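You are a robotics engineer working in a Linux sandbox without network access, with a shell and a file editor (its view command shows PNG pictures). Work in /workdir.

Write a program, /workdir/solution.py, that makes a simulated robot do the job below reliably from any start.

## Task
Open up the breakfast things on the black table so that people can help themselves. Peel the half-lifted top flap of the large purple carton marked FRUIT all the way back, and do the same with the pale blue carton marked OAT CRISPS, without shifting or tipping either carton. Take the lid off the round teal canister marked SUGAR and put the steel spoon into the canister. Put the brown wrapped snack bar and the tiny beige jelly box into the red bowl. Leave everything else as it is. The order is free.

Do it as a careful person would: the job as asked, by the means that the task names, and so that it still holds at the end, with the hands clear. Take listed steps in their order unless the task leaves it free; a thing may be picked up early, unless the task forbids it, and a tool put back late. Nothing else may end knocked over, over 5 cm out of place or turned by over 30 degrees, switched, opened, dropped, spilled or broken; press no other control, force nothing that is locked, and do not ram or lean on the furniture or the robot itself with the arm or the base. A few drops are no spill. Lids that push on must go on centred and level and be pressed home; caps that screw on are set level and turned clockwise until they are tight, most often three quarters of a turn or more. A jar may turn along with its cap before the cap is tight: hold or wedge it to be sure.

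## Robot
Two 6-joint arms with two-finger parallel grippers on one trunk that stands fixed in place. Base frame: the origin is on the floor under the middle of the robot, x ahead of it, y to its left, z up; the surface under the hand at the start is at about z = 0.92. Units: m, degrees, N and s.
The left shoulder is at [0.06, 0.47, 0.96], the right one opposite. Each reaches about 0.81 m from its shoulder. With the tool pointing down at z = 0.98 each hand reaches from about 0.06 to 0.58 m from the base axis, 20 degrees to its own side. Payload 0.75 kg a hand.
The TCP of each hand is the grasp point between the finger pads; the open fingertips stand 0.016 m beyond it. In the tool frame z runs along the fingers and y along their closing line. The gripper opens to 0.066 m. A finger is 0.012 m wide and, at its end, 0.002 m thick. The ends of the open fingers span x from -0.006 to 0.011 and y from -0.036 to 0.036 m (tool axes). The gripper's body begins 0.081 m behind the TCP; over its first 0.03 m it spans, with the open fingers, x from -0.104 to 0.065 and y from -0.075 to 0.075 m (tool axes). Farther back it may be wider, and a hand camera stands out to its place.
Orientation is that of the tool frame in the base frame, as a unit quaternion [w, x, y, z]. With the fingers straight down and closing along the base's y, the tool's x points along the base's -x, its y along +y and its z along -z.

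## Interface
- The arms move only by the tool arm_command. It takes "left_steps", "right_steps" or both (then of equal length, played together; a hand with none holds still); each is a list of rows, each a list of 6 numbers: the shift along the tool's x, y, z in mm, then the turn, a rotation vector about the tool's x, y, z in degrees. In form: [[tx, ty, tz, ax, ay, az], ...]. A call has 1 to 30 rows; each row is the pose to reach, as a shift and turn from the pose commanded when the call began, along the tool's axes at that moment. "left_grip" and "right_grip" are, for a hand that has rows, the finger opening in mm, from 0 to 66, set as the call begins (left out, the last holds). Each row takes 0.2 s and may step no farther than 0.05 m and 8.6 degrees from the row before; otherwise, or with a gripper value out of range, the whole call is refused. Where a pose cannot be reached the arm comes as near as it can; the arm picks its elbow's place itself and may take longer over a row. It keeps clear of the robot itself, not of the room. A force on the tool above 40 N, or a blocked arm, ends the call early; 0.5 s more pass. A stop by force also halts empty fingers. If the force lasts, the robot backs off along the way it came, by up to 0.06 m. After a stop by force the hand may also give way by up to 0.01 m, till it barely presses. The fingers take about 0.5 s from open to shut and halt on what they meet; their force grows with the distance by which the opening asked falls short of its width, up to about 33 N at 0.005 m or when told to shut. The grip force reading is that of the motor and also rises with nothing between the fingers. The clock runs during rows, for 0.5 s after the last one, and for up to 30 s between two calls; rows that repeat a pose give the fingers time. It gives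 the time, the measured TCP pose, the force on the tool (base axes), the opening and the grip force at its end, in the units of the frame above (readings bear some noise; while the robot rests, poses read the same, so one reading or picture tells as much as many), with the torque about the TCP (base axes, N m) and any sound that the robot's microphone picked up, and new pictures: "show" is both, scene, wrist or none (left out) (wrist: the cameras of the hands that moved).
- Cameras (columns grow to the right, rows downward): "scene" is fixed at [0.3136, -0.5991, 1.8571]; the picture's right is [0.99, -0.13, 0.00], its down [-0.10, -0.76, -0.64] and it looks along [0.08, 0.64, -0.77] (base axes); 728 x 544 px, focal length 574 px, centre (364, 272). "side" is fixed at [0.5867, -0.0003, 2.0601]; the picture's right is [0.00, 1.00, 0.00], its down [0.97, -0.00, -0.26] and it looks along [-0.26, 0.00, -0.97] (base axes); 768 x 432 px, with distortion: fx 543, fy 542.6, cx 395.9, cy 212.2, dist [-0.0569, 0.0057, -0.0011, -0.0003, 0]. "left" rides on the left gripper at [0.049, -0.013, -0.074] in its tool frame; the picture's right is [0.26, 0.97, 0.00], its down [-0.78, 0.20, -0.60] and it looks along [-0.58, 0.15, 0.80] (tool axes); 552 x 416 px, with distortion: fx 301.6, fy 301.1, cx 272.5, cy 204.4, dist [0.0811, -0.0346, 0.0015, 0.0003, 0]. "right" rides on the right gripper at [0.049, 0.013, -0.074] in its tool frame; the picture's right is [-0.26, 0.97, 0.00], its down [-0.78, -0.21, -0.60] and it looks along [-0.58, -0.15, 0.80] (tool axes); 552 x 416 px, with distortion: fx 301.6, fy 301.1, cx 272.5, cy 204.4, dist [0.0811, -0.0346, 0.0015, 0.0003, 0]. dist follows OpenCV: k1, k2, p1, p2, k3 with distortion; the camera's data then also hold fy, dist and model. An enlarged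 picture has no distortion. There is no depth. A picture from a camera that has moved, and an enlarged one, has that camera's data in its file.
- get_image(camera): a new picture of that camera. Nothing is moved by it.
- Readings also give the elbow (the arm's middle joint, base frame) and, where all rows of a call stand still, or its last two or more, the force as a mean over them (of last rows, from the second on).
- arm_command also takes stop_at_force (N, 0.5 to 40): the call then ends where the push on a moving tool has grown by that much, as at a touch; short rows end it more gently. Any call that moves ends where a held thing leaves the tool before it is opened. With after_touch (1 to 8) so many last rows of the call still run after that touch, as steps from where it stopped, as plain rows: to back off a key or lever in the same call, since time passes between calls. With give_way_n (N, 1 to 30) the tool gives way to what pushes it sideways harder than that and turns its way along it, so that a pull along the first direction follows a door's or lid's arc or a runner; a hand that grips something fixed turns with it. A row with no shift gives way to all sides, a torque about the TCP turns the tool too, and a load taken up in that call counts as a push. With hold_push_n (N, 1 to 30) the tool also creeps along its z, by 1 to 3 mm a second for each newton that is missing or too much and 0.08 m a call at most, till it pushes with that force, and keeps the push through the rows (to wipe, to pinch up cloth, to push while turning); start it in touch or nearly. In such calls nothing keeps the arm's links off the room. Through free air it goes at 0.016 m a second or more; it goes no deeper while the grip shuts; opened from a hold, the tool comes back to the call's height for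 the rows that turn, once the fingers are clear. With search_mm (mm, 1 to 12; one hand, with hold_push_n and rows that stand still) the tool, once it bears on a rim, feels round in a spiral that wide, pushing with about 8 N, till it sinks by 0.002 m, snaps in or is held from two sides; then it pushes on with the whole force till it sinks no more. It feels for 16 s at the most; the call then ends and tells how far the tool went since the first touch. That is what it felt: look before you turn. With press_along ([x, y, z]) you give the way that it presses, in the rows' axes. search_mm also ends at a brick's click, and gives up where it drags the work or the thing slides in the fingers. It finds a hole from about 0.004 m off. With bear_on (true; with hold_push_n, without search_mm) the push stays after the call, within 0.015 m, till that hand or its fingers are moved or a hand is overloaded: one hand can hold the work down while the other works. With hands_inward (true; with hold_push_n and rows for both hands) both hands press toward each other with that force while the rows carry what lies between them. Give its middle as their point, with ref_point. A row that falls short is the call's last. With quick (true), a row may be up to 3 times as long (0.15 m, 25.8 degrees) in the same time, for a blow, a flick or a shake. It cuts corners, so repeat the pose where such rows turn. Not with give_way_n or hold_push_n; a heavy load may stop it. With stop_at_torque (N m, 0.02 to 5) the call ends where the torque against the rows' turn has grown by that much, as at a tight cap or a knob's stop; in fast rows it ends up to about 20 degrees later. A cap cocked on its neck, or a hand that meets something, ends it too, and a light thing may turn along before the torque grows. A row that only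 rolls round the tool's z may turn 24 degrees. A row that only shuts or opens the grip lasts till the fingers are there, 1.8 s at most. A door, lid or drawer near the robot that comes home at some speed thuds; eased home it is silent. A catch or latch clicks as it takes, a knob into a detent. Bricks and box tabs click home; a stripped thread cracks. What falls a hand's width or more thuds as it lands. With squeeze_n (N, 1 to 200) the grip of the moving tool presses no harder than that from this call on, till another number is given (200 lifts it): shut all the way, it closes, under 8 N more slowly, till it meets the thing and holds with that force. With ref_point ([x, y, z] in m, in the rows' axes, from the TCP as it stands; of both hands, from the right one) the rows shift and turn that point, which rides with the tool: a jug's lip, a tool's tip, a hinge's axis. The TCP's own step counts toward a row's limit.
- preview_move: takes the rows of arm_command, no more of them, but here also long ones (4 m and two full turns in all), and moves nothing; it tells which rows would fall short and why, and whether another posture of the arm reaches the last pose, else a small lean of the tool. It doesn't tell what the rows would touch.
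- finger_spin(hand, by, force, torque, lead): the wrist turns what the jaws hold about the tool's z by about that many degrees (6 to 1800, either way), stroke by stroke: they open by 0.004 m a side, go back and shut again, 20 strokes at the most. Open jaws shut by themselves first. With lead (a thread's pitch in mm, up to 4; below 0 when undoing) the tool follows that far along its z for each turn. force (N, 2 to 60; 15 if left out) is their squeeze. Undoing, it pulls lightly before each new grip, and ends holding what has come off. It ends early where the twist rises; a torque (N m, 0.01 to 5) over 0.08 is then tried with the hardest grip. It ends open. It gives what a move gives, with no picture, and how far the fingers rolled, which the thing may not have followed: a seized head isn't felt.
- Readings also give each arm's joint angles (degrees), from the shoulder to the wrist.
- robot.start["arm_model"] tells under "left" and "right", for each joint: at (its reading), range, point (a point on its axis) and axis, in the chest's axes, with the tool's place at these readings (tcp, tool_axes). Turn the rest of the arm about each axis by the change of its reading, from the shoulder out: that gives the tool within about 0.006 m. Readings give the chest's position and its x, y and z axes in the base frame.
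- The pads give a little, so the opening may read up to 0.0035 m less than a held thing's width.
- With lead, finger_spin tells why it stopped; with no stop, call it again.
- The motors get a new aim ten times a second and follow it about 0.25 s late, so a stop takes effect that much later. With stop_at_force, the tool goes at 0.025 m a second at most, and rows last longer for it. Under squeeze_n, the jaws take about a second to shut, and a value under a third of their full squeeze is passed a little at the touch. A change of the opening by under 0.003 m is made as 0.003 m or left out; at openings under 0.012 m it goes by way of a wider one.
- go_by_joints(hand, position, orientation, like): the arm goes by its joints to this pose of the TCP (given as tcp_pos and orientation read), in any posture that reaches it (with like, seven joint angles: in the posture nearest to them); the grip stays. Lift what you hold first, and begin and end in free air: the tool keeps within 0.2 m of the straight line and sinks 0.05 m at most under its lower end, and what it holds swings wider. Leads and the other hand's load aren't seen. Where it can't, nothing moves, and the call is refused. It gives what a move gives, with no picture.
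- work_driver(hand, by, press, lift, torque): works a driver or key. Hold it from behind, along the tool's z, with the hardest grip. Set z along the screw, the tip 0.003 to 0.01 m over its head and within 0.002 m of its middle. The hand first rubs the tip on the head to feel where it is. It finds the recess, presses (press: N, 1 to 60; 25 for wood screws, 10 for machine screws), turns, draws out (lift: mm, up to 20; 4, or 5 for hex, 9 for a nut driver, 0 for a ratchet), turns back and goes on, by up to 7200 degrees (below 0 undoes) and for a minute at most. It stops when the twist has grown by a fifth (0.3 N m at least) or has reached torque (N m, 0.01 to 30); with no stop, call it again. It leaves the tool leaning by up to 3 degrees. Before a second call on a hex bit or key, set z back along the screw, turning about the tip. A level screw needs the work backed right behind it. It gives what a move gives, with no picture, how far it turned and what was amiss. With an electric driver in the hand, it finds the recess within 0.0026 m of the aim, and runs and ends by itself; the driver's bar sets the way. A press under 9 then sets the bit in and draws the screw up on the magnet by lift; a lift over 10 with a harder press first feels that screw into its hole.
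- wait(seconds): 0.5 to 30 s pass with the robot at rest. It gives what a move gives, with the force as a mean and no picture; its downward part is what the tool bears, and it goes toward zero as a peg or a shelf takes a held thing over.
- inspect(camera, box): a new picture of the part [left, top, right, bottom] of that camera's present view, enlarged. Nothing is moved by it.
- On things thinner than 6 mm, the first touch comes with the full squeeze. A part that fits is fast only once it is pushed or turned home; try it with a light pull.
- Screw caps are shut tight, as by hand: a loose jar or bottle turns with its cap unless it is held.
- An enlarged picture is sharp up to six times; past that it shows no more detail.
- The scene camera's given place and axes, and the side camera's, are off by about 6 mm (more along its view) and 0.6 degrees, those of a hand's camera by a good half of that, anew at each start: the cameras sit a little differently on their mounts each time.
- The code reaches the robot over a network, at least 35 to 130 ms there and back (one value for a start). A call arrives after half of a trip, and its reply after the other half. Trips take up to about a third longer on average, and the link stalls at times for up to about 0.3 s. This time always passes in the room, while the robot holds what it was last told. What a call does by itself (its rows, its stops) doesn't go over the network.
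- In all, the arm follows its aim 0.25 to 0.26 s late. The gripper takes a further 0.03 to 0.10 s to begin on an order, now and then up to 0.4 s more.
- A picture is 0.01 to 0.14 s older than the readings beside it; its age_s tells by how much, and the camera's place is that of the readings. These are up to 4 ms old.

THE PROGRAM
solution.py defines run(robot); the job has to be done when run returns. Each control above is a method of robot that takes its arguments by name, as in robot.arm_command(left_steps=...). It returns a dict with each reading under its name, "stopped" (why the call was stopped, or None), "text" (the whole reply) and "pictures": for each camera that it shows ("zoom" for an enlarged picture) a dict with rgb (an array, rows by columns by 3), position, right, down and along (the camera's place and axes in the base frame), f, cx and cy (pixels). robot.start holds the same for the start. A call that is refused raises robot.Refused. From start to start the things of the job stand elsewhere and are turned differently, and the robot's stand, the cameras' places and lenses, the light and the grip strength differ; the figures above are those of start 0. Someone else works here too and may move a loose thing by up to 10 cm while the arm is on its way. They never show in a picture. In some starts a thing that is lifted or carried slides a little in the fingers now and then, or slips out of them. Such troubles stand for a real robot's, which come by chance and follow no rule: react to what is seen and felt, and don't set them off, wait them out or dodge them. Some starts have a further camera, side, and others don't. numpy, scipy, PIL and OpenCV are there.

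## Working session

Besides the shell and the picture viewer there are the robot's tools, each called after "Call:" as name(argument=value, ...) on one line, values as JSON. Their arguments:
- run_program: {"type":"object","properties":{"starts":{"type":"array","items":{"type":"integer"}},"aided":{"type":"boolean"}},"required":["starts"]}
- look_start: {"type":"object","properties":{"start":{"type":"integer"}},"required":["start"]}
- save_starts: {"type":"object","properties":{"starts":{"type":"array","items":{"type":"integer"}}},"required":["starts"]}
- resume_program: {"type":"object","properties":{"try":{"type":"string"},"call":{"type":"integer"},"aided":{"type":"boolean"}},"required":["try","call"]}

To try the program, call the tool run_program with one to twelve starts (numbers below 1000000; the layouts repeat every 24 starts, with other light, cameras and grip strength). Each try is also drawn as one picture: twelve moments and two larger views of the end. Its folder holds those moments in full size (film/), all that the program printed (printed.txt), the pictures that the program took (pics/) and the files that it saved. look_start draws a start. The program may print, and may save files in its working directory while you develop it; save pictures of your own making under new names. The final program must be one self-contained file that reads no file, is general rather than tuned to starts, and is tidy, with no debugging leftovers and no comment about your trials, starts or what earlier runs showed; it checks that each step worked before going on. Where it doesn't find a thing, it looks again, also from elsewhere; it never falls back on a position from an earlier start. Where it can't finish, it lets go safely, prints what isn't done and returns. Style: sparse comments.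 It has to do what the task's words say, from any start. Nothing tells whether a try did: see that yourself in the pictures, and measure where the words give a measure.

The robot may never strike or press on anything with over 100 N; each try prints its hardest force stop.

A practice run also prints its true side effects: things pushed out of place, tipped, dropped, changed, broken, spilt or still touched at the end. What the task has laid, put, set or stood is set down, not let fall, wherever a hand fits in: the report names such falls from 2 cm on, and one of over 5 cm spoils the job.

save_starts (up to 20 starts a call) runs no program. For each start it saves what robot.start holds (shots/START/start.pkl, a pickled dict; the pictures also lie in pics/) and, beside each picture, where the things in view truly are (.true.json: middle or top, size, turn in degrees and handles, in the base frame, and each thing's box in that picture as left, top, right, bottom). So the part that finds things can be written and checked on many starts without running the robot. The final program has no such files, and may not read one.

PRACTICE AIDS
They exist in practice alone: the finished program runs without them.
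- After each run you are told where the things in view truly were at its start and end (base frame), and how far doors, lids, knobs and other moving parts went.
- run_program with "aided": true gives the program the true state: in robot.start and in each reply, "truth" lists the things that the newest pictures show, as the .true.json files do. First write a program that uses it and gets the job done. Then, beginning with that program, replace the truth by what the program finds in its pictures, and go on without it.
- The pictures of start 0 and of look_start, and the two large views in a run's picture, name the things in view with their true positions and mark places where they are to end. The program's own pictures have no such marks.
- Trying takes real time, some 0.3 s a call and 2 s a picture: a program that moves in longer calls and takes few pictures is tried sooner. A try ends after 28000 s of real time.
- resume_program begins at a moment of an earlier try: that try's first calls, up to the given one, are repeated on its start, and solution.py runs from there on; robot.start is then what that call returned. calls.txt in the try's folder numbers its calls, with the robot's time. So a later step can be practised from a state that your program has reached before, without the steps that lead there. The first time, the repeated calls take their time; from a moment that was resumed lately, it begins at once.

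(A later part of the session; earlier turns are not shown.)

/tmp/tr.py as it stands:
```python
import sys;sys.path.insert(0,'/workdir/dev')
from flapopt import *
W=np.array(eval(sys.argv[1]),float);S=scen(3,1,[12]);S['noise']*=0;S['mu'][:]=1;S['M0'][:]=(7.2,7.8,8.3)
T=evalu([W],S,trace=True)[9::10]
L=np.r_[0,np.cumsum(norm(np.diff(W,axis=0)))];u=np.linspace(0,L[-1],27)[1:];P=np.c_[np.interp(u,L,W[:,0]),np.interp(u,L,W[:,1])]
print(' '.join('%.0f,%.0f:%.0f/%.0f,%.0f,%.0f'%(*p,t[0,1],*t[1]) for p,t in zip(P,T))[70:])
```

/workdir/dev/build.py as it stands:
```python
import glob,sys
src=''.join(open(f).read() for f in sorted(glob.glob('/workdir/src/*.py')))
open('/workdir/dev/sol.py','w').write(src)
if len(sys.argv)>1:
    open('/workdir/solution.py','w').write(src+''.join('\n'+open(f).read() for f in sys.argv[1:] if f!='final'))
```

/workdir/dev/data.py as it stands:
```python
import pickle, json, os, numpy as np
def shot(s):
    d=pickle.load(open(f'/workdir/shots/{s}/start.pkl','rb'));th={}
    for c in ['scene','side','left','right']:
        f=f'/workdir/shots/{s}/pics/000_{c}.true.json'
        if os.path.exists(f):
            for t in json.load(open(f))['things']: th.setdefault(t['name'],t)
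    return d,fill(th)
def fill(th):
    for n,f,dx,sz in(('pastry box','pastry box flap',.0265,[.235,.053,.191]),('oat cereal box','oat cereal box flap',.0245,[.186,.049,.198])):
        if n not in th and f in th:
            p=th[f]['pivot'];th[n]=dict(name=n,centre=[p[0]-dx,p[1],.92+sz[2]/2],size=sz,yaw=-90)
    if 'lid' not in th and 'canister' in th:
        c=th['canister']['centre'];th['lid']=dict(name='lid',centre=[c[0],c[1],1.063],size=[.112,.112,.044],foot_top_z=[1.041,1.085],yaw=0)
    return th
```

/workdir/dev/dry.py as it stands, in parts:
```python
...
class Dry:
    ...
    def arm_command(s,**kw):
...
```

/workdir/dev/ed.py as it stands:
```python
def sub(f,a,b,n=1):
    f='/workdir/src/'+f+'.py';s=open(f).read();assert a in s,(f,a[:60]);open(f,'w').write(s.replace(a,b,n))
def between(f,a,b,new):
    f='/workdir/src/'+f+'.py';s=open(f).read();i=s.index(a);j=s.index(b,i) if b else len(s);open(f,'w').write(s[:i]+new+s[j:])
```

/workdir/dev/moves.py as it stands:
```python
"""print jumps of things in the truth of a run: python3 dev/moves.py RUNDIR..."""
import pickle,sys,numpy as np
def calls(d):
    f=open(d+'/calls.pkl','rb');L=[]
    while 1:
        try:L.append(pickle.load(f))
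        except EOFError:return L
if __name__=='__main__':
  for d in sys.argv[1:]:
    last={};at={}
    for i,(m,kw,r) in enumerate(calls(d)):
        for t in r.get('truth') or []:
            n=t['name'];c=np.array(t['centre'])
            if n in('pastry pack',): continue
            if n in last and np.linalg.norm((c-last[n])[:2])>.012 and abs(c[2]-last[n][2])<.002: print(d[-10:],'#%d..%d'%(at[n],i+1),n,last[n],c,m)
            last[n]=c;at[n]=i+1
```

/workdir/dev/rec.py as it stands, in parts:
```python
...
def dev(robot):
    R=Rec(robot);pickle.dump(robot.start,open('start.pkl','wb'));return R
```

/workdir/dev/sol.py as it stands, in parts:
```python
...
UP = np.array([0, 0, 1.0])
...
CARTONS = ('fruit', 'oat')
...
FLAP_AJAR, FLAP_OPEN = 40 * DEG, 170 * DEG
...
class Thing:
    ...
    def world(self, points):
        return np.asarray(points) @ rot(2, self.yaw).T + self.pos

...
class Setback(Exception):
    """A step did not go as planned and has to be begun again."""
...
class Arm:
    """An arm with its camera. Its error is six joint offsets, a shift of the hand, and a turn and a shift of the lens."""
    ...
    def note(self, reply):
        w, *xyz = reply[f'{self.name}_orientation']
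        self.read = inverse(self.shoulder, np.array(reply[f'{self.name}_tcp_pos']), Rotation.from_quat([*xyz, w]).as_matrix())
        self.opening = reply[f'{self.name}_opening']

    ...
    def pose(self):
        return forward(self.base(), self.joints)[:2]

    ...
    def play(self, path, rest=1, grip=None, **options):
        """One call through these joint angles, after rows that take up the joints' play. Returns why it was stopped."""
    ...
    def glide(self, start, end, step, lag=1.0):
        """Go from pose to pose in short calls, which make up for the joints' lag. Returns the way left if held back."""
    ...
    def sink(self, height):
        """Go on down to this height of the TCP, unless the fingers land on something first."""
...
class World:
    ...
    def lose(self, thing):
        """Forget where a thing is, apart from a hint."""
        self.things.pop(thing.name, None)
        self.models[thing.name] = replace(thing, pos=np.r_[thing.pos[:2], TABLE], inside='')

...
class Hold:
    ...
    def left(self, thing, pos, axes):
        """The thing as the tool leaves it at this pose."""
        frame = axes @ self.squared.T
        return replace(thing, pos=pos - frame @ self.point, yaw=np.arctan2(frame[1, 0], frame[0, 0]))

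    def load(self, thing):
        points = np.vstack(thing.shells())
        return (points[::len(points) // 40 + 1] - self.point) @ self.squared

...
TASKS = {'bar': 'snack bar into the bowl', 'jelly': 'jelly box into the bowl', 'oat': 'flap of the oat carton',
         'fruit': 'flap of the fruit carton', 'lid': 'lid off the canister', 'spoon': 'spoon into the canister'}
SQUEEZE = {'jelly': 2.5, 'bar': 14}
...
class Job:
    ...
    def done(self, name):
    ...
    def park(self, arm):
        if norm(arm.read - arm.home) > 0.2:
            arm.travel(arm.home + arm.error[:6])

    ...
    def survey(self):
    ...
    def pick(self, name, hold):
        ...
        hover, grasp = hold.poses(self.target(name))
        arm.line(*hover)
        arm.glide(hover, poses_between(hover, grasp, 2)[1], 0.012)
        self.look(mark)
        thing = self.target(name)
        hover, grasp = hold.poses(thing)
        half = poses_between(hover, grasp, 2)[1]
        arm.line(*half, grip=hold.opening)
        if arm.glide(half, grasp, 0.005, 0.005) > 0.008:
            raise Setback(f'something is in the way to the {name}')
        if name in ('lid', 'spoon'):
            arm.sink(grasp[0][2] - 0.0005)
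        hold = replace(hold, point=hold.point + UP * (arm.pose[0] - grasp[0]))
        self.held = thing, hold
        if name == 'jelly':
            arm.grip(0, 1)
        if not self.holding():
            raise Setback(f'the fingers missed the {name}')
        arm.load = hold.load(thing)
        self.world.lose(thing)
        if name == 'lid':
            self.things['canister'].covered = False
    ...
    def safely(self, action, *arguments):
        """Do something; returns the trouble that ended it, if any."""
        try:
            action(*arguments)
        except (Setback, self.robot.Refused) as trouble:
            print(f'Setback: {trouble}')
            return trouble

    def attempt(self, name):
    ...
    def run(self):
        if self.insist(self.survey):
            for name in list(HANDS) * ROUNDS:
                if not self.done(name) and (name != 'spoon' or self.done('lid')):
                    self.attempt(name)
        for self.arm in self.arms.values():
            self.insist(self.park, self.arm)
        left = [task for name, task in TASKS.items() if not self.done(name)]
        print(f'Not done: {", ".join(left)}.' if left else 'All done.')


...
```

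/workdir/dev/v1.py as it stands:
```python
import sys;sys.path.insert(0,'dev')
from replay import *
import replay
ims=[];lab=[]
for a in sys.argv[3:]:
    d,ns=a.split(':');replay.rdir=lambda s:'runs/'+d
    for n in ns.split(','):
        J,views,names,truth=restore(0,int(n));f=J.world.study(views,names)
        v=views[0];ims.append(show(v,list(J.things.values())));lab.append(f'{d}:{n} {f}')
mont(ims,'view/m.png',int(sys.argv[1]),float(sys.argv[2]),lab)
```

```bash
cd /workdir && cat dev/tr.py; grep -n "TEST\|Setback" runs/024_start72/dev.txt | head -30; grep -c . runs/024_start72/calls.txt; sed -n 1,5p runs/024_start72/dev.txt; cat dev/rec.py
```

```text
"""python3 dev/tr.py 016_start0 'jelly' A B : calls A..B with the truth of one thing"""
import sys;sys.path.insert(0,'/workdir/dev')
from moves import *
d='/workdir/runs/'+sys.argv[1];L=calls(d);nm=sys.argv[2];a,b=int(sys.argv[3]),int(sys.argv[4])
f=lambda v,k=1000:','.join('%d'%round(x*k) for x in v)
for i in range(a-1,min(b,len(L))):
    m,kw,r=L[i]
    if m!='arm_command': print(i+1,'pic',kw['camera'][:2]) if kw['camera'] in('left','right') else 0;continue
    h='left' if 'left_steps' in kw else 'right'
    T=[t for t in r.get('truth') or [] if t['name'].startswith(nm) and (nm.endswith('flap') or 'flap' not in t['name'])]
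    t=T[0] if T else None
    tt='' if not t else ('piv %s a%.0f'%(f(t['pivot']),t['now']) if 'pivot' in t else '%s y%d t%d'%(f(t['centre']),t['yaw'],t.get('tilt',0)))
    print(i+1,'n%d'%len(kw[h+'_steps']),f(r[h+'_tcp_pos']),'F'+f(r[h+'_force'],1),('g%.1f/%s>'%(kw[h+'_grip'],kw.get('squeeze_n','')) if h+'_grip' in kw else '')+'o%.1f f%.1f'%(r[h+'_opening']*1000,r[h+'_grasp_force']),'|',tt,'STOP' if r['stopped'] else '')
577
#1 pic scene
#2 t2 l rows8 end[93.5, -186.5, -69.9, 3.9, -11.4, 34.8] grip66.0 -> tcp[0.2106, 0.2797, 1.2227] F[2.0, -0.0, -9.0] op0.0660 gf0  
#3 pic left
#4 t5 l rows12 end[-24.2, 168.9, -12.1, -5.4, -8.2, 60.2] grip66.0 -> tcp[0.3201, 0.4107, 1.2397] F[-3.0, -1.0, -7.0] op0.0660 gf0  
#5 pic left
import pickle,time,copy as _cp
class Rec:
    """dev wrapper: logs calls, truth, and World state before each study"""
    def __init__(s,robot):
        s._r=robot;s.start=robot.start;s.Refused=robot.Refused;s.f=open('dev.txt','w');s.truth={};s.n=0;s.take(robot.start)
    def take(s,r):
        for t in r.get('truth') or []: s.truth[t['name']]=t
    def say(s,*a): print(*a,file=s.f,flush=True)
    def __getattr__(s,m):
        def call(**kw):
            r=getattr(s._r,m)(**kw);s.n+=1;s.take(r);s.last=r
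            with open('calls.pkl','ab') as f: pickle.dump((m,kw,{k:v for k,v in r.items() if k not in('pictures',)}),f)
            if m=='get_image': s.pic=r['pictures'][kw['camera']];s.say('#%d pic %s'%(s.n,kw['camera']))
            elif m=='arm_command':
                h='left' if 'left_steps' in kw else 'right'
                s.say('#%d t%.0f %s rows%d end%s grip%s -> tcp%s F%s op%.4f gf%.0f %s %s'%(s.n,r['time_s'],h[0],len(kw[h+'_steps']),np.round(kw[h+'_steps'][-1],1).tolist(),kw.get(h+'_grip'),np.round(r[h+'_tcp_pos'],4).tolist(),np.round(r[h+'_force']).tolist(),r[h+'_opening'],r[h+'_grasp_force'],r['stopped'] or '',[l for l in r['text'].split('\n') if 'sound' in l or 'heard' in l] or ''))
            return r
        return call
TN={'fruit':'pastry box flap','oat':'oat cereal box flap','canister':'canister','bowl':'bowl','bar':'snack bar','jelly':'jelly box','spoon':'spoon','lid':'lid'}
def _err(R,W,names):
    out=[]
    for n in names:
        t=W.things.get(n);T=R.truth.get(TN[n])
        if t is None or T is None: out.append(n+'?');continue
        if n in CARTONS:
            c=np.array(T['pivot'])-[t.size[0]/2,0,0];out.append('%s %d,%d/%.0f fl%.0f(%.0f) piv%s'%(n,*np.round((t.pos-c)[:2]*1000),t.yaw/DEG,t.flap/DEG,T['now'],T['pivot']))
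        else: out.append('%s %d,%d/%.0f'%(n,*np.round((t.pos[:2]-T['centre'][:2])*1000),wrap(t.yaw/DEG-T['yaw'],360 if n=='spoon' else 180) if t.size else 0))
    return ' | '.join(out)
def _hook():
    snap0,study0,sb0=World.snap,World.study,Setback.__init__
    def snap(W,name):
        v=snap0(W,name);v.raw=(name,{**W.robot.pic},{h:(a.read,a.opening,a.load) for h,a in W.arms.items()});return v
    def study(W,views,names,*a,**k):
        R=W.robot
        state=dict(things={n:vars(t) for n,t in W.things.items()},cov=W.cov,pending=W.pending,aligned=W.aligned,err={n:c.error for n,c in W.cameras.items()},lens={n:c.error[12:] for n,c in W.arms.items()})
        pickle.dump((state,[v.raw for v in views],list(names),R.truth),open('study_%03d.pkl'%R.n,'wb'))
        t0=time.process_time();f=study0(W,views,names,*a,**k)
        R.say('  study%d %s found %s :: %s cpu%.1f'%(R.n,list(names),f,_err(R,W,[n for n in COLOUR if n in names]),time.process_time()-t0));return f
    World.snap,World.study=snap,study
_hook()
def dev(robot):
    R=Rec(robot);pickle.dump(robot.start,open('start.pkl','wb'));return R
```

```bash
cd /workdir && grep -n "study.*lid" runs/024_start72/dev.txt | cut -c1-200 | head -30; echo; grep -n "study.*lid" runs/024_start75/dev.txt | cut -c1-200| head -30; echo;  grep -n "study.*lid" runs/024_start80/dev.txt | cut -c1-200| head
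```

```text
396:  study360 ['lid', ''] found ['lid'] :: lid 4,2/0 cpu0.4
400:  study363 ['lid'] found ['lid'] :: lid 4,2/0 cpu0.4
407:  study369 ['lid'] found ['lid'] :: lid 4,2/0 cpu0.4
421:  study382 ['lid'] found ['lid'] :: lid 5,6/0 cpu0.3
428:  study388 ['lid'] found ['lid'] :: lid 5,3/0 cpu0.3
442:  study401 ['lid'] found ['lid'] :: lid 6,4/0 cpu0.3
449:  study407 ['lid'] found ['lid'] :: lid 6,3/0 cpu0.3
463:  study420 ['lid'] found ['lid'] :: lid 7,3/0 cpu0.3
470:  study426 ['lid'] found ['lid'] :: lid 7,3/0 cpu0.3
484:  study439 ['lid'] found ['lid'] :: lid 7,4/0 cpu0.4
491:  study445 ['lid'] found ['lid'] :: lid 7,3/0 cpu0.4
514:  study464 ['lid'] found ['lid'] :: lid 5,4/0 cpu0.4
521:  study470 ['lid'] found ['lid'] :: lid 5,3/0 cpu0.4
535:  study483 ['lid'] found ['lid'] :: lid 4,7/0 cpu0.4
542:  study489 ['lid'] found ['lid'] :: lid 4,7/0 cpu0.4
556:  study502 ['lid'] found [] :: lid 4,10/0 cpu0.4
560:  study505 ['lid', 'canister'] found ['canister'] :: canister 1,-3/0 | lid 4,10/0 cpu0.4
576:  study520 ['lid'] found [] :: lid? cpu1.4
592:  study535 ['lid'] found [] :: lid? cpu0.9

301:  study273 ['lid', ''] found ['lid'] :: lid 6,2/0 cpu0.4
305:  study276 ['lid'] found ['lid'] :: lid 6,3/0 cpu0.4
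312:  study282 ['lid'] found ['lid'] :: lid 7,4/0 cpu0.4
325:  study294 ['lid'] found ['lid'] :: lid 6,2/0 cpu0.4
332:  study300 ['lid'] found ['lid'] :: lid 7,3/0 cpu0.4
345:  study312 ['lid'] found ['lid'] :: lid 7,3/0 cpu0.4
352:  study318 ['lid'] found ['lid'] :: lid 7,4/0 cpu0.4
365:  study330 ['lid'] found ['lid'] :: lid 6,4/0 cpu0.4
372:  study336 ['lid'] found ['lid'] :: lid 7,5/0 cpu0.4
386:  study349 ['lid'] found ['lid'] :: lid 6,4/0 cpu0.4
393:  study355 ['lid'] found ['lid'] :: lid 8,6/0 cpu0.4
408:  study368 ['lid'] found ['lid'] :: lid 7,5/0 cpu0.4
415:  study374 ['lid'] found ['lid'] :: lid 7,8/0 cpu0.4
449:  study407 ['lid', ''] found ['lid'] :: lid 1,-2/0 cpu0.3
451:  study408 ['bowl', 'canister', 'fruit', 'oat', 'spoon', 'lid'] found ['bowl', 'canister', 'fruit', 'oat', 'lid', 'spoon'] :: bowl 1,-1/0 | canister 1,-1/0 | fruit 0,-4/0 fl169(168) piv[0.577, 0.1

344:  study311 ['lid', ''] found [] :: lid? cpu0.3
360:  study326 ['lid'] found [] :: lid? cpu1.6
376:  study341 ['lid'] found [] :: lid? cpu1.2
```

```bash
cd /workdir && python3 dev/tr.py 024_start72 lid 335 392 | cut -c1-120; python3 - <<'E'
import pickle
for r,n in (('024_start72',360),('024_start75',273),('024_start80',311)):
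    st,views,names,truth=pickle.load(open(f'/workdir/runs/{r}/study_{n:03d}.pkl','rb'))
    print(r,truth['lid'],truth['canister'])
E
python3 dev/v1.py 3 1 024_start72:363,369 024_start75:276,282 024_start80:311
```

```text
336 n2 383,169,1157 F-14,14,-16 o66.0 f0.1 | 386,162,1063 y76 t0 
337 n4 382,168,1144 F15,-16,14 o66.0 f0.0 | 386,162,1063 y76 t0 
338 n3 382,168,1132 F15,-14,12 o66.0 f0.0 | 386,162,1063 y76 t0 
339 n3 384,166,1119 F15,-15,11 o66.0 f0.1 | 386,162,1063 y76 t0 
340 pic le
342 n3 384,166,1123 F-3,2,-10 g49.0/>o49.0 f0.2 | 386,162,1063 y76 t0 
343 n5 384,167,1115 F13,-13,10 o49.0 f0.0 | 386,162,1063 y76 t0 
344 n3 385,166,1112 F13,-12,10 o49.0 f0.1 | 386,162,1063 y76 t0 
345 n3 385,166,1106 F14,-13,10 o49.0 f0.1 | 386,162,1063 y76 t0 
346 n3 386,166,1102 F14,-13,10 o49.0 f0.0 | 386,162,1063 y76 t0 
347 n3 386,165,1098 F15,-13,10 o49.0 f0.0 | 386,162,1063 y76 t0 
348 n3 385,165,1094 F15,-12,9 o49.0 f0.0 | 386,162,1063 y76 t0 
349 n3 386,164,1090 F13,-13,8 o49.0 f0.2 | 386,162,1063 y76 t0 
350 n3 387,164,1085 F15,-13,8 o49.0 f0.1 | 386,162,1063 y76 t0 
351 n5 386,164,1085 F15,-14,8 g0.0/200>o19.7 f31.9 | 386,162,1063 y76 t0 
352 n5 387,163,1106 F-14,12,-12 o19.7 f31.4 | 386,161,1084 y76 t0 
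353 n5 383,168,1156 F-14,15,-16 o19.7 f31.9 | 382,165,1134 y76 t1 
354 n4 383,167,1156 F6,-7,8 g66.0/200>o66.0 f0.1 | 374,149,1072 y83 t15 
355 n4 383,167,1155 F9,-7,11 g0.0/200>o0.0 f22.3 | 374,149,1072 y83 t15 
356 n5 383,167,1155 F-5,4,-4 g0.0/200>o0.0 f21.4 | 374,149,1072 y83 t15 
357 n5 383,167,1155 F-2,3,-3 g49.0/200>o49.0 f0.1 | 374,149,1072 y83 t15 
358 n9 312,170,1205 F1,0,-10 g66.0/>o66.0 f0.2 | 374,149,1072 y83 t15 
359 pic le
361 n9 373,161,1156 F2,-2,8 g66.0/>o66.0 f0.1 | 374,149,1072 y83 t15 
362 pic le
364 n3 374,158,1156 F-3,4,-1 o66.0 f0.2 | 374,149,1072 y83 t15 
365 n4 372,158,1143 F15,-16,13 o66.0 f0.0 | 374,149,1072 y83 t15 
366 n3 373,158,1133 F15,-15,12 o66.0 f0.0 | 374,149,1072 y83 t15 
367 n3 374,157,1121 F14,-15,12 o66.0 f0.1 | 374,149,1072 y83 t15 
368 pic le
370 n3 375,157,1123 F-4,2,-9 g49.0/>o49.0 f0.0 | 374,149,1072 y83 t15 
371 n5 375,157,1115 F13,-14,10 o49.0 f0.1 | 374,149,1072 y83 t15 
372 n3 376,157,1111 F11,-13,10 o49.0 f0.0 | 374,149,1072 y83 t15 
373 n3 377,157,1107 F13,-13,10 o49.0 f0.0 | 374,149,1072 y83 t15 
374 n3 377,157,1100 F14,-14,10 o49.0 f0.0 | 374,149,1072 y83 t15 
375 n2 377,157,1099 F15,-14,10 o49.0 f0.0 | 374,149,1072 y83 t15 
376 n3 376,157,1099 F12,-10,10 o49.0 f0.0 | 374,149,1072 y83 t14 
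377 n6 378,156,1096 F7,-5,23 o49.0 f0.5 | 374,148,1076 y81 t4 
378 n5 378,156,1096 F7,-7,29 o49.0 f0.0 | 374,147,1076 y81 t3 
379 n8 372,159,1161 F-12,13,-16 o49.0 f0.1 | 372,144,1071 y82 t16 
380 n2 373,158,1155 F-13,15,-16 g66.0/>o66.0 f0.0 | 372,144,1071 y82 t16 
381 pic le
383 n3 372,157,1157 F1,1,-8 o66.0 f0.2 | 372,144,1071 y82 t16 
384 n4 372,157,1142 F15,-16,15 o66.0 f0.1 | 372,144,1071 y82 t16 
385 n3 373,157,1131 F15,-16,12 o66.0 f0.0 | 372,144,1071 y82 t16 
386 n3 374,155,1120 F15,-15,12 o66.0 f0.1 | 372,144,1071 y82 t16 
387 pic le
389 n2 373,155,1120 F6,-5,0 g49.0/>o49.0 f0.0 | 372,144,1071 y82 t16 
390 n3 373,154,1116 F15,-15,10 o49.0 f0.0 | 372,144,1071 y82 t16 
391 n3 373,154,1113 F12,-12,10 o49.0 f0.1 | 372,144,1071 y82 t16 
392 n3 374,153,1107 F14,-13,10 o49.0 f0.0 | 372,144,1071 y82 t16 
024_start72 {'name': 'lid', 'centre': [0.374, 0.149, 1.072], 'size': [0.112, 0.112, 0.044], 'yaw': 83.0, 'tilt': 15, 'foot_top_z': [1.031, 1.112], 'handles': [[0.372, 0.145, 1.089]]} {'name': 'canister', 'centre': [0.386, 0.162, 0.987], 'size': [0.106, 0.106, 0.135], 'yaw': 76.0, 'tilt': 0, 'foot_top_z': [0.92, 1.055]}
024_start75 {'name': 'lid', 'centre': [0.408, 0.144, 1.072], 'size': [0.112, 0.112, 0.044], 'yaw': 10.0, 'tilt': 13, 'foot_top_z': [1.033, 1.11], 'handles': [[0.405, 0.142, 1.089]]} {'name': 'canister', 'centre': [0.417, 0.153, 0.987], 'size': [0.106, 0.106, 0.135], 'yaw': 3.0, 'tilt': 0, 'foot_top_z': [0.92, 1.055]}
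024_start80 {'name': 'lid', 'centre': [0.344, 0.126, 0.942], 'size': [0.112, 0.112, 0.044], 'yaw': 59.0, 'tilt': 180, 'foot_top_z': [0.919, 0.964], 'handles': [[0.344, 0.126, 0.924]]} {'name': 'canister', 'centre': [0.436, 0.002, 0.987], 'size': [0.106, 0.106, 0.135], 'yaw': 7.0, 'tilt': 0, 'foot_top_z': [0.92, 1.055]}
```

View /workdir/view/m.png

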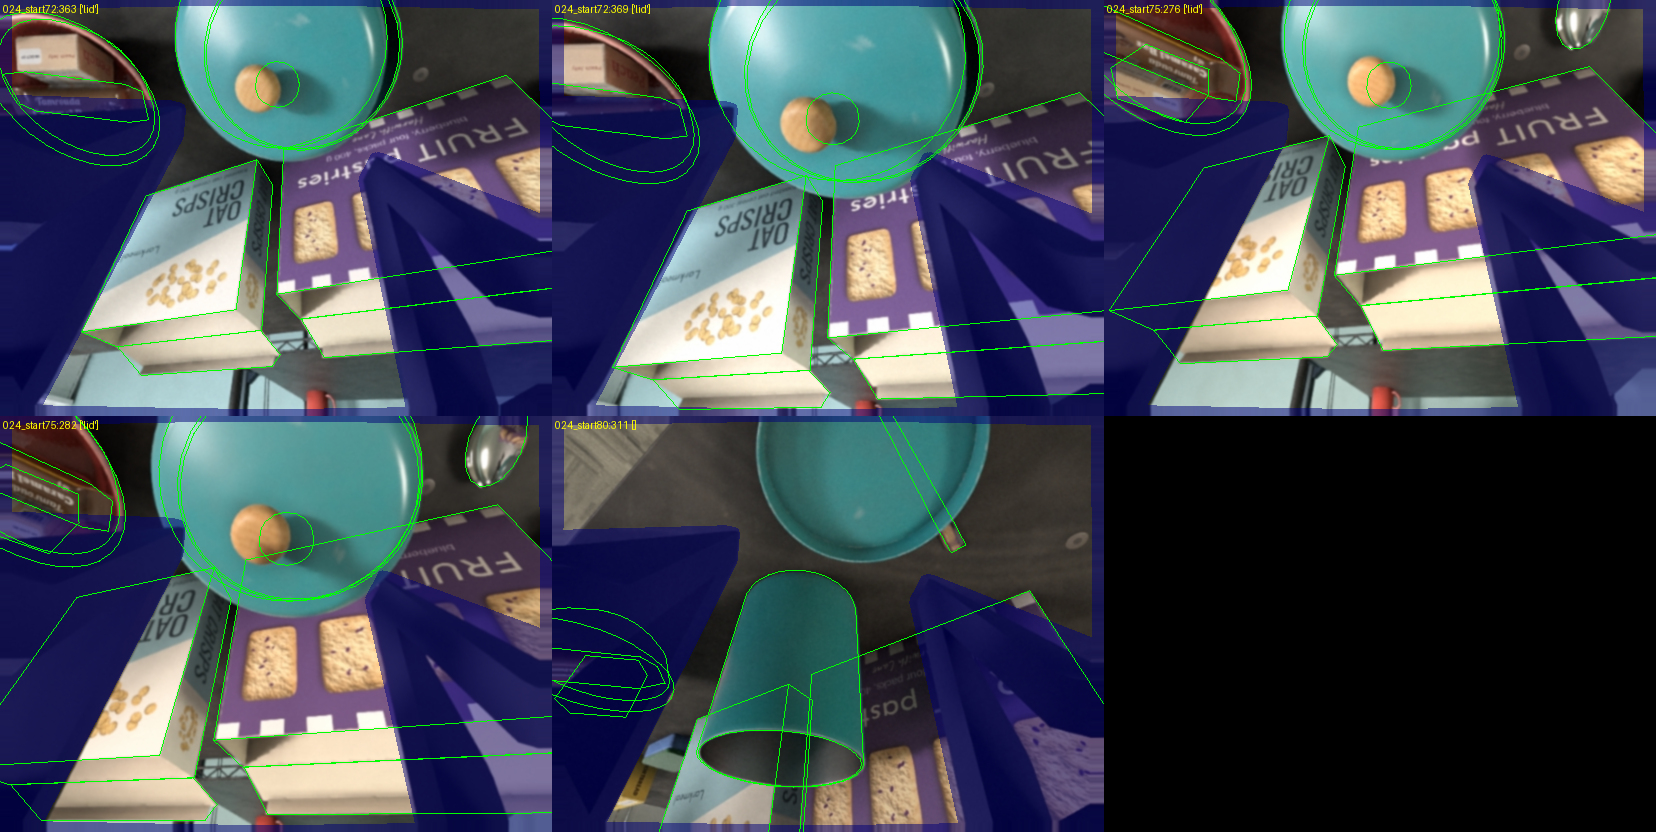

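```bash
cd /workdir && python3 - <<'E'
import sys;sys.path.insert(0,'/workdir/dev')
from ed import *
sub('i_job',"""        if arm.glide(half, grasp, 0.005, 0.005) > 0.008:
            raise Setback(f'something is in the way to the {name}')
        if name in ('lid', 'spoon'):
            arm.sink(grasp[0][2] - 0.0005)
        hold = replace(hold, point=hold.point + UP * (arm.pose[0] - grasp[0]))
""","""        short = arm.glide(half, grasp, 0.005, 0.005)
        if short > (0.025 if name == 'lid' else 0.008):  # a lid may sit askew
            raise Setback(f'something is in the way to the {name}')
        if name in ('lid', 'spoon') and not short:
            arm.sink(grasp[0][2] - 0.0005)
        hold = replace(hold, point=hold.point + UP * np.minimum(arm.pose[0] - grasp[0], 0.005))
""")
sub('i_job',"'lid': 'lid off the canister'","'lid': 'lid off the canister onto the table'")
sub('i_job',"if not self.done(name)]\n        print","if not self.done(name) or name not in (*self.things, 'spoon')]\n        print")
E
cat > dev/e12.py <<'E'
import random
def run(robot):
    """dev: only the lid, let fall once just above the canister"""
    R=dev(robot)
    J=Job(R);left={'lid':random.choice((1,2,2))};play=Arm.play
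    def dropping(arm,*a,**k):
        if J.held and arm.load is not None:
            n=J.held[0].name;left[n]-=1
            if left[n]==-1:
                for g in(66,0): arm.note(R.arm_command(**{arm.name+'_steps':[[0]*6]*4,arm.name+'_grip':g,'squeeze_n':200}))
                raise Setback('TEST DROP '+n+' from '+str(np.round(arm.pose[0],2)))
        return play(arm,*a,**k)
    Arm.play=dropping
    J.survey();J.attempt('lid');print(J.done('lid'),J.things.get('lid'));J.park(J.arm)
E
python3 dev/build.py final && OMP_NUM_THREADS=1 python3 dev/dry.py 0 3 5 2>&1 | tail -5; python3 dev/build.py dev/rec.py dev/e12.py
```

```text
L0 calls 251 rows 994 pics 97 t8 All done.
L3 calls 251 rows 1005 pics 97 t7 All done.
L5 calls 249 rows 964 pics 97 t6 All done.
```

Call:
run_program(starts=[72,75,82,85], aided=true)

```text
start 72: the program ran to its end; ended at 118 s after 93 calls; force stops 0; side effects: pastry box flap was not taken as far as it goes; oat box flap was not taken as far as it goes; picture: runs/025_start72/film.png
truly, at the start (base frame, m): pastry box flap middle [0.552, 0.208, 1.13], turned to 39.6 degrees (shut 0.0, open 170.0); oat cereal box flap middle [0.552, -0.042, 1.135], turned to 39.8 degrees (shut 0.0, open 170.0); canister middle [0.386, 0.162, 0.987], turned 76.0 degrees; spoon middle [0.343, 0.324, 0.929], turned 164.0 degrees; snack bar middle [0.341, -0.225, 0.931], turned 60.0 degrees; bowl middle [0.364, -0.055, 0.946], turned 172.0 degrees; jelly box middle [0.565, -0.3, 0.945], turned -176.0 degrees; lid middle [0.386, 0.162, 1.063], turned 76.0 degrees; sponge middle [0.57, -0.495, 0.936]; pastry pack middle [0.539, 0.262, 0.994], turned -90.0 degrees; raisin box middle [0.347, -0.788, 0.987], turned 0.0 degrees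; camera power brick middle [0.595, 0.385, 0.935], turned -90.0 degrees; pastry box middle [0.55, 0.208, 1.015], turned -90.0 degrees; shortbread box middle [0.583, -0.675, 0.957], turned -87.0 degrees; can of soup middle [0.478, -0.79, 0.975], turned -70.0 degrees; right table drawer middle [0.425, -0.58, 0.781], slid to 0.0 (shut 0.0, open 0.33)
truly, at the end (base frame, m): pastry box flap middle [0.552, 0.208, 1.13], turned to 39.6 degrees (shut 0.0, open 170.0); oat cereal box flap middle [0.552, -0.042, 1.135], turned to 39.8 degrees (shut 0.0, open 170.0); canister middle [0.387, 0.162, 0.987], turned 76.0 degrees; spoon middle [0.343, 0.324, 0.929], turned 164.0 degrees; snack bar middle [0.341, -0.225, 0.931], turned 60.0 degrees; bowl middle [0.364, -0.055, 0.946], turned 172.0 degrees; jelly box middle [0.565, -0.3, 0.945], turned -176.0 degrees; lid middle [0.417, 0.389, 0.942], turned 106.0 degrees; sponge middle [0.57, -0.495, 0.936]; pastry pack middle [0.539, 0.262, 0.994], turned -90.0 degrees; raisin box middle [0.347, -0.788, 0.987], turned 0.0 degrees; camera power brick middle [0.597, 0.385, 0.935], turned -90.0 degrees; pastry box middle [0.55, 0.208, 1.015], turned -90.0 degrees; shortbread box middle [0.583, -0.675, 0.957], turned -87.0 degrees; can of soup middle [0.478, -0.79, 0.975], turned -70.0 degrees; right table drawer middle [0.425, -0.58, 0.781], slid to 0.0 (shut 0.0, open 0.33)
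truly, parts that move: pastry box flap turns from 0 (shut) to 170 (open) degrees: 39.6 at the start, 39.6 to 39.6 on the way, 39.6 at the end; oat cereal box flap turns from 0 (shut) to 170 (open) degrees: 39.8 at the start, 39.8 to 39.8 on the way, 39.8 at the end; right table drawer slides from 0 (shut) to 330 (open) mm: 0 at the start, 0 to 0 on the way, 0 at the end; left table drawer slides from 0 (shut) to 330 (open) mm: 0 at the start, 0 to 0 on the way, 0 at the end
Setback: TEST DROP lid from [0.39 0.16 1.11]
True Thing(name='lid', pos=array([0.41804878, 0.38772065, 0.92      ]), yaw=np.float64(0.744380953286461), size=(), flap=np.float64(0.6981317007977318), covered=True, with_spoon=False, inside='', quality=np.float64(0.6115733861716666), seen=np.float64(1.0))

start 75: the program ran to its end; ended at 118 s after 93 calls; force stops 0; side effects: pastry box flap was not taken as far as it goes; oat box flap was not taken as far as it goes; picture: runs/025_start75/film.png
truly, at the start (base frame, m): pastry box flap middle [0.552, 0.194, 1.13], turned to 39.6 degrees (shut 0.0, open 170.0); oat cereal box flap middle [0.552, -0.056, 1.135], turned to 39.8 degrees (shut 0.0, open 170.0); canister middle [0.417, 0.153, 0.987], turned 3.0 degrees; spoon middle [0.401, 0.288, 0.929], turned 4.0 degrees; snack bar middle [0.314, -0.204, 0.931], turned -140.0 degrees; bowl middle [0.384, -0.049, 0.946], turned 166.0 degrees; jelly box middle [0.606, -0.251, 0.945], turned 79.0 degrees; sponge middle [0.57, -0.495, 0.936]; lid middle [0.417, 0.153, 1.063], turned 3.0 degrees; raisin box middle [0.347, -0.788, 0.987], turned 0.0 degrees; pastry pack middle [0.539, 0.248, 0.994], turned -90.0 degrees; camera power brick middle [0.595, 0.385, 0.935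], turned -90.0 degrees; pastry pack middle [0.561, 0.248, 0.994], turned -90.0 degrees; shortbread box middle [0.583, -0.675, 0.957], turned -87.0 degrees; pastry box middle [0.55, 0.194, 1.015], turned -90.0 degrees; can of soup middle [0.478, -0.79, 0.975], turned -70.0 degrees
truly, at the end (base frame, m): pastry box flap middle [0.552, 0.194, 1.13], turned to 39.6 degrees (shut 0.0, open 170.0); oat cereal box flap middle [0.552, -0.056, 1.135], turned to 39.8 degrees (shut 0.0, open 170.0); canister middle [0.417, 0.153, 0.987], turned 3.0 degrees; spoon middle [0.401, 0.288, 0.929], turned 4.0 degrees; snack bar middle [0.314, -0.204, 0.931], turned -140.0 degrees; bowl middle [0.384, -0.049, 0.946], turned 166.0 degrees; jelly box middle [0.606, -0.251, 0.945], turned 79.0 degrees; lid middle [0.359, 0.381, 0.942], turned 24.0 degrees; sponge middle [0.57, -0.495, 0.936]; raisin box middle [0.347, -0.788, 0.987], turned 0.0 degrees; pastry pack middle [0.539, 0.248, 0.994], turned -90.0 degrees; camera power brick middle [0.595, 0.385, 0.935], turned -90.0 degrees; pastry pack middle [0.561, 0.248, 0.994], turned -90.0 degrees; shortbread box middle [0.583, -0.675, 0.957], turned -87.0 degrees; pastry box middle [0.55, 0.194, 1.015], turned -90.0 degrees; can of soup middle [0.478, -0.79, 0.975], turned -70.0 degrees
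truly, parts that move: pastry box flap turns from 0 (shut) to 170 (open) degrees: 39.6 at the start, 39.6 to 39.6 on the way, 39.6 at the end; oat cereal box flap turns from 0 (shut) to 170 (open) degrees: 39.8 at the start, 39.8 to 39.8 on the way, 39.8 at the end; right table drawer slides from 0 (shut) to 330 (open) mm: 0 at the start, 0 to 0 on the way, 0 at the end; left table drawer slides from 0 (shut) to 330 (open) mm: 0 at the start, 0 to 0 on the way, 0 at the end
Setback: TEST DROP lid from [0.42 0.15 1.11]
True Thing(name='lid', pos=array([0.35998728, 0.37885346, 0.92      ]), yaw=np.float64(0.3266947635266292), size=(), flap=np.float64(0.6981317007977318), covered=True, with_spoon=False, inside='', quality=np.float64(0.840116618840718), seen=np.float64(1.0))

start 82: the program ran to its end; ended at 119 s after 92 calls; force stops 0; side effects: pastry box flap was not taken as far as it goes; oat box flap was not taken as far as it goes; picture: runs/025_start82/film.png
truly, at the start (base frame, m): pastry box flap middle [0.552, 0.099, 1.13], turned to 39.6 degrees (shut 0.0, open 170.0); oat cereal box flap middle [0.552, -0.151, 1.135], turned to 39.8 degrees (shut 0.0, open 170.0); canister middle [0.362, 0.041, 0.987], turned 130.0 degrees; spoon middle [0.342, 0.276, 0.929], turned 158.0 degrees; snack bar middle [0.378, -0.337, 0.931], turned -118.0 degrees; bowl middle [0.362, -0.144, 0.946], turned 98.0 degrees; jelly box middle [0.6, -0.306, 0.945], turned -18.0 degrees; raisin box middle [0.347, -0.688, 0.987], turned 0.0 degrees; can of soup middle [0.478, -0.69, 0.975], turned -70.0 degrees; sponge middle [0.57, -0.395, 0.936]; shortbread box middle [0.583, -0.575, 0.957], turned -87.0 degrees; camera power brick middle [0.595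, 0.485, 0.935], turned -90.0 degrees; rice cake box middle [0.365, -0.816, 1.005], turned -96.0 degrees; right table drawer middle [0.425, -0.48, 0.781], slid to 0.0 (shut 0.0, open 0.33); pastry pack middle [0.539, 0.153, 0.994], turned -90.0 degrees; camera mains cord middle [0.416, 0.574, 0.761]
truly, at the end (base frame, m): pastry box flap middle [0.552, 0.099, 1.13], turned to 39.6 degrees (shut 0.0, open 170.0); oat cereal box flap middle [0.552, -0.151, 1.135], turned to 39.8 degrees (shut 0.0, open 170.0); canister middle [0.362, 0.04, 0.987], turned 130.0 degrees; spoon middle [0.342, 0.276, 0.929], turned 158.0 degrees; snack bar middle [0.378, -0.337, 0.931], turned -118.0 degrees; bowl middle [0.362, -0.144, 0.946], turned 98.0 degrees; jelly box middle [0.6, -0.306, 0.945], turned -18.0 degrees; lid middle [0.38, 0.395, 0.942], turned 171.0 degrees; raisin box middle [0.347, -0.688, 0.987], turned 0.0 degrees; can of soup middle [0.478, -0.69, 0.975], turned -70.0 degrees; sponge middle [0.57, -0.395, 0.936]; shortbread box middle [0.583, -0.575, 0.957], turned -87.0 degrees; camera power brick middle [0.595, 0.485, 0.935], turned -90.0 degrees; rice cake box middle [0.365, -0.816, 1.005], turned -96.0 degrees; right table drawer middle [0.425, -0.48, 0.781], slid to 0.0 (shut 0.0, open 0.33); pastry pack middle [0.539, 0.153, 0.994], turned -90.0 degrees
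truly, parts that move: pastry box flap turns from 0 (shut) to 170 (open) degrees: 39.6 at the start, 39.6 to 39.6 on the way, 39.6 at the end; oat cereal box flap turns from 0 (shut) to 170 (open) degrees: 39.8 at the start, 39.8 to 39.8 on the way, 39.8 at the end; right table drawer slides from 0 (shut) to 330 (open) mm: 0 at the start, 0 to 0 on the way, 0 at the end; left table drawer slides from 0 (shut) to 330 (open) mm: 0 at the start, 0 to 0 on the way, 0 at the end
Setback: TEST DROP lid from [0.36 0.05 1.11]
True Thing(name='lid', pos=array([0.38282712, 0.39970705, 0.92      ]), yaw=np.float64(0.8393977716274545), size=(), flap=np.float64(0.6981317007977318), covered=True, with_spoon=False, inside='', quality=np.float64(0.6373682695778131), seen=np.float64(1.0))

start 85: the program ran to its end; ended at 120 s after 93 calls; force stops 0; side effects: pastry box flap was not taken as far as it goes; oat box flap was not taken as far as it goes; picture: runs/025_start85/film.png
truly, at the start (base frame, m): pastry box flap middle [0.552, 0.127, 1.13], turned to 39.6 degrees (shut 0.0, open 170.0); oat cereal box flap middle [0.552, -0.123, 1.135], turned to 39.8 degrees (shut 0.0, open 170.0); canister middle [0.334, 0.085, 0.987], turned 7.0 degrees; spoon middle [0.388, 0.254, 0.929], turned 86.0 degrees; snack bar middle [0.339, -0.218, 0.931], turned 15.0 degrees; bowl middle [0.39, -0.093, 0.946], turned -90.0 degrees; jelly box middle [0.45, -0.263, 0.945], turned -94.0 degrees; sponge middle [0.57, -0.495, 0.936]; raisin box middle [0.347, -0.788, 0.987], turned 0.0 degrees; camera power brick middle [0.595, 0.385, 0.935], turned -90.0 degrees; lid middle [0.334, 0.085, 1.063], turned 7.0 degrees; shortbread box middle [0.583, -0.675, 0.957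], turned -87.0 degrees; can of soup middle [0.478, -0.79, 0.975], turned -70.0 degrees; right table drawer middle [0.425, -0.58, 0.781], slid to 0.0 (shut 0.0, open 0.33); camera mains cord middle [0.416, 0.474, 0.761]; pastry pack middle [0.561, 0.181, 0.994], turned -90.0 degrees
truly, at the end (base frame, m): pastry box flap middle [0.552, 0.127, 1.13], turned to 39.6 degrees (shut 0.0, open 170.0); oat cereal box flap middle [0.552, -0.123, 1.135], turned to 39.8 degrees (shut 0.0, open 170.0); canister middle [0.336, 0.086, 0.987], turned 7.0 degrees; spoon middle [0.388, 0.254, 0.929], turned 86.0 degrees; snack bar middle [0.339, -0.218, 0.931], turned 15.0 degrees; bowl middle [0.39, -0.093, 0.946], turned -90.0 degrees; jelly box middle [0.45, -0.263, 0.945], turned -94.0 degrees; lid middle [0.484, 0.314, 0.942], turned 67.0 degrees; sponge middle [0.57, -0.495, 0.936]; raisin box middle [0.347, -0.788, 0.987], turned 0.0 degrees; camera power brick middle [0.595, 0.385, 0.935], turned -90.0 degrees; shortbread box middle [0.583, -0.675, 0.957], turned -87.0 degrees; can of soup middle [0.478, -0.79, 0.975], turned -70.0 degrees; right table drawer middle [0.425, -0.58, 0.781], slid to 0.0 (shut 0.0, open 0.33); camera mains cord middle [0.416, 0.474, 0.761]; pastry pack middle [0.561, 0.181, 0.994], turned -90.0 degrees
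truly, parts that move: pastry box flap turns from 0 (shut) to 170 (open) degrees: 39.6 at the start, 39.6 to 39.6 on the way, 39.6 at the end; oat cereal box flap turns from 0 (shut) to 170 (open) degrees: 39.8 at the start, 39.8 to 39.8 on the way, 39.8 at the end; right table drawer slides from 0 (shut) to 330 (open) mm: 0 at the start, 0 to 0 on the way, 0 at the end; left table drawer slides from 0 (shut) to 330 (open) mm: 0 at the start, 0 to 0 on the way, 0 at the end
Setback: TEST DROP lid from [0.33 0.09 1.16]
True Thing(name='lid', pos=array([0.4841004 , 0.30936909, 0.92      ]), yaw=np.float64(1.390337815273707), size=(), flap=np.float64(0.6981317007977318), covered=True, with_spoon=False, inside='', quality=np.float64(0.9026426127872635), seen=np.float64(1.0))
```

```bash
cd /workdir && cat > dev/e13.py <<'E'
def run(robot):
    """dev: resume with a lid that sits askew"""
    now=robot.start
    R=dev(robot);R.start=pickle.load(open('/workdir/runs/024_start72/start.pkl','rb'))
    J=Job(R)
    for a in J.arms.values(): a.note(now);a.aim=a.read
    J.survey();J.things['canister'].covered=False;J.world.lose(replace(J.world.models['lid'],pos=J.things['canister'].pos))
    for n in CARTONS: J.things[n].flap=FLAP_OPEN
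    J.safely(J.find,'lid');print(J.things.get('lid'))
    J.attempt('lid');print(J.done('lid'),J.things.get('lid'));J.park(J.arm)
E
python3 dev/build.py dev/rec.py dev/e13.py; sed -n 355,360p runs/024_start72/calls.txt | cut -c1-150
```

```text
355 453.8 s arm_command
356 455.4 s arm_command
357 457.6 s arm_command
358 460.2 s arm_command
359 460.2 s get_image
360 460.3 s get_image
```

Call:
resume_program(try="024_start72", call=358, aided=true)

```text
start 72: the program ran to its end; ended at 567 s after 64 calls; force stops 0; side effects: none; picture: runs/026_start72/film.png
truly, at the start (base frame, m): pastry box flap middle [0.552, 0.208, 1.13], turned to 39.6 degrees (shut 0.0, open 170.0); oat cereal box flap middle [0.552, -0.042, 1.135], turned to 39.8 degrees (shut 0.0, open 170.0); canister middle [0.386, 0.162, 0.987], turned 76.0 degrees; spoon middle [0.343, 0.324, 0.929], turned 164.0 degrees; snack bar middle [0.341, -0.225, 0.931], turned 60.0 degrees; bowl middle [0.364, -0.055, 0.946], turned 172.0 degrees; jelly box middle [0.565, -0.3, 0.945], turned -176.0 degrees; lid middle [0.386, 0.162, 1.063], turned 76.0 degrees; sponge middle [0.57, -0.495, 0.936]; pastry pack middle [0.539, 0.262, 0.994], turned -90.0 degrees; raisin box middle [0.347, -0.788, 0.987], turned 0.0 degrees; camera power brick middle [0.595, 0.385, 0.935], turned -90.0 degrees; pastry box middle [0.55, 0.208, 1.015], turned -90.0 degrees; shortbread box middle [0.583, -0.675, 0.957], turned -87.0 degrees; can of soup middle [0.478, -0.79, 0.975], turned -70.0 degrees; right table drawer middle [0.425, -0.58, 0.781], slid to 0.0 (shut 0.0, open 0.33)
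truly, at the end (base frame, m): pastry box flap middle [0.607, 0.208, 1.117], turned to 170.0 degrees (shut 0.0, open 170.0); oat cereal box flap middle [0.602, -0.042, 1.124], turned to 170.0 degrees (shut 0.0, open 170.0); canister middle [0.386, 0.162, 0.987], turned 76.0 degrees; spoon middle [0.343, 0.324, 0.929], turned 164.0 degrees; snack bar middle [0.37, -0.061, 0.962], turned 64.0 degrees; bowl middle [0.368, -0.056, 0.946], turned 174.0 degrees; jelly box middle [0.34, -0.045, 0.952], turned -111.0 degrees; lid middle [0.374, 0.149, 1.072], turned 83.0 degrees; sponge middle [0.57, -0.495, 0.936]; pastry pack middle [0.539, 0.262, 0.994], turned -90.0 degrees; raisin box middle [0.347, -0.788, 0.987], turned 0.0 degrees; pastry pack middle [0.561, 0.262, 0.994], turned -90.0 degrees; camera power brick middle [0.595, 0.385, 0.935], turned -90.0 degrees; pastry box middle [0.55, 0.208, 1.015], turned -90.0 degrees; shortbread box middle [0.583, -0.675, 0.957], turned -87.0 degrees; can of soup middle [0.478, -0.79, 0.975], turned -70.0 degrees
truly, parts that move: pastry box flap turns from 0 (shut) to 170 (open) degrees: 39.6 at the start, 39.6 to 170 on the way, 170 at the end; oat cereal box flap turns from 0 (shut) to 170 (open) degrees: 39.8 at the start, 39.8 to 170 on the way, 170 at the end; right table drawer slides from 0 (shut) to 330 (open) mm: 0 at the start, 0 to 0 on the way, 0 at the end; left table drawer slides from 0 (shut) to 330 (open) mm: 0 at the start, 0 to 0 on the way, 0 at the end
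Setback: the lid was not found
None
True None
```

```bash
cd /workdir && grep study runs/026_start72/dev.txt | cut -c1-330; cat dev/t_loc.py; ls runs/026_start72
```

```text
  study14 ['canister', 'bowl', 'jelly', 'fruit', 'oat', 'spoon', 'bar'] found ['canister', 'fruit', 'oat', 'bar', 'spoon'] :: bowl 3,0/0 | canister -1,0/0 | fruit 1,-1/0 fl50(170) piv[0.577, 0.208, 1.111] | oat 2,1/0 fl43(170) piv[0.575, -0.042, 1.118] | bar 4,1/-1 | jelly? | spoon 0,-1/1 cpu7.1
  study29 ['jelly', 'bowl'] found ['bowl', 'jelly'] :: bowl 2,-1/0 | jelly 186,522/4 cpu1.6
  study32 ['lid', ''] found [] :: lid? cpu0.3
  study47 ['lid'] found [] :: lid? cpu1.5
  study62 ['lid'] found [] :: lid? cpu1.0
  study64 ['bowl', 'canister', 'fruit', 'oat', 'spoon', 'jelly'] found ['bowl', 'canister', 'fruit', 'oat', 'spoon'] :: bowl 2,0/0 | canister -2,-1/0 | fruit -2,-2/0 fl170(170) piv[0.577, 0.208, 1.111] | oat 0,0/0 fl170(170) piv[0.575, -0.042, 1.118] | jelly 185,522/4 | spoon -1,-2/1 cpu0.2
"""t_loc.py RUN:n name -> what locate sees"""
import sys;sys.path.insert(0,'/workdir/dev')
from replay import *
import replay
for a in sys.argv[2:]:
  d,ns=a.split(':');replay.rdir=lambda s:'runs/'+d;name=sys.argv[1]
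  for n in ns.split(','):
    J,views,names,truth=restore(0,int(n));W=J.world
    for v in views: W.prepare(v)
    k=W.things[name];S=W.search(k,views);still=S.judge([*k.pos[:2],k.yaw]);fit=S.nearby();T=truth[TN.get(name,name)]
    e=lambda t:'%s/%.0f q%.2f'%(np.round((t.pos[:2]-T['centre'][:2])*1000),wrap(t.yaw/DEG-T['yaw'],180),t.quality)
    print(n,'still',e(still),S.marks(k).round(2).tolist(),'fit',e(fit),S.marks(fit).round(2).tolist());f=W.study(views,names);print('   after',f,e(W.things[name]))
calls.pkl
calls.txt
dev.txt
film
film.png
pics
printed.txt
solution.py
start.pkl
study_014.pkl
study_029.pkl
study_032.pkl
study_047.pkl
study_062.pkl
study_064.pkl
```

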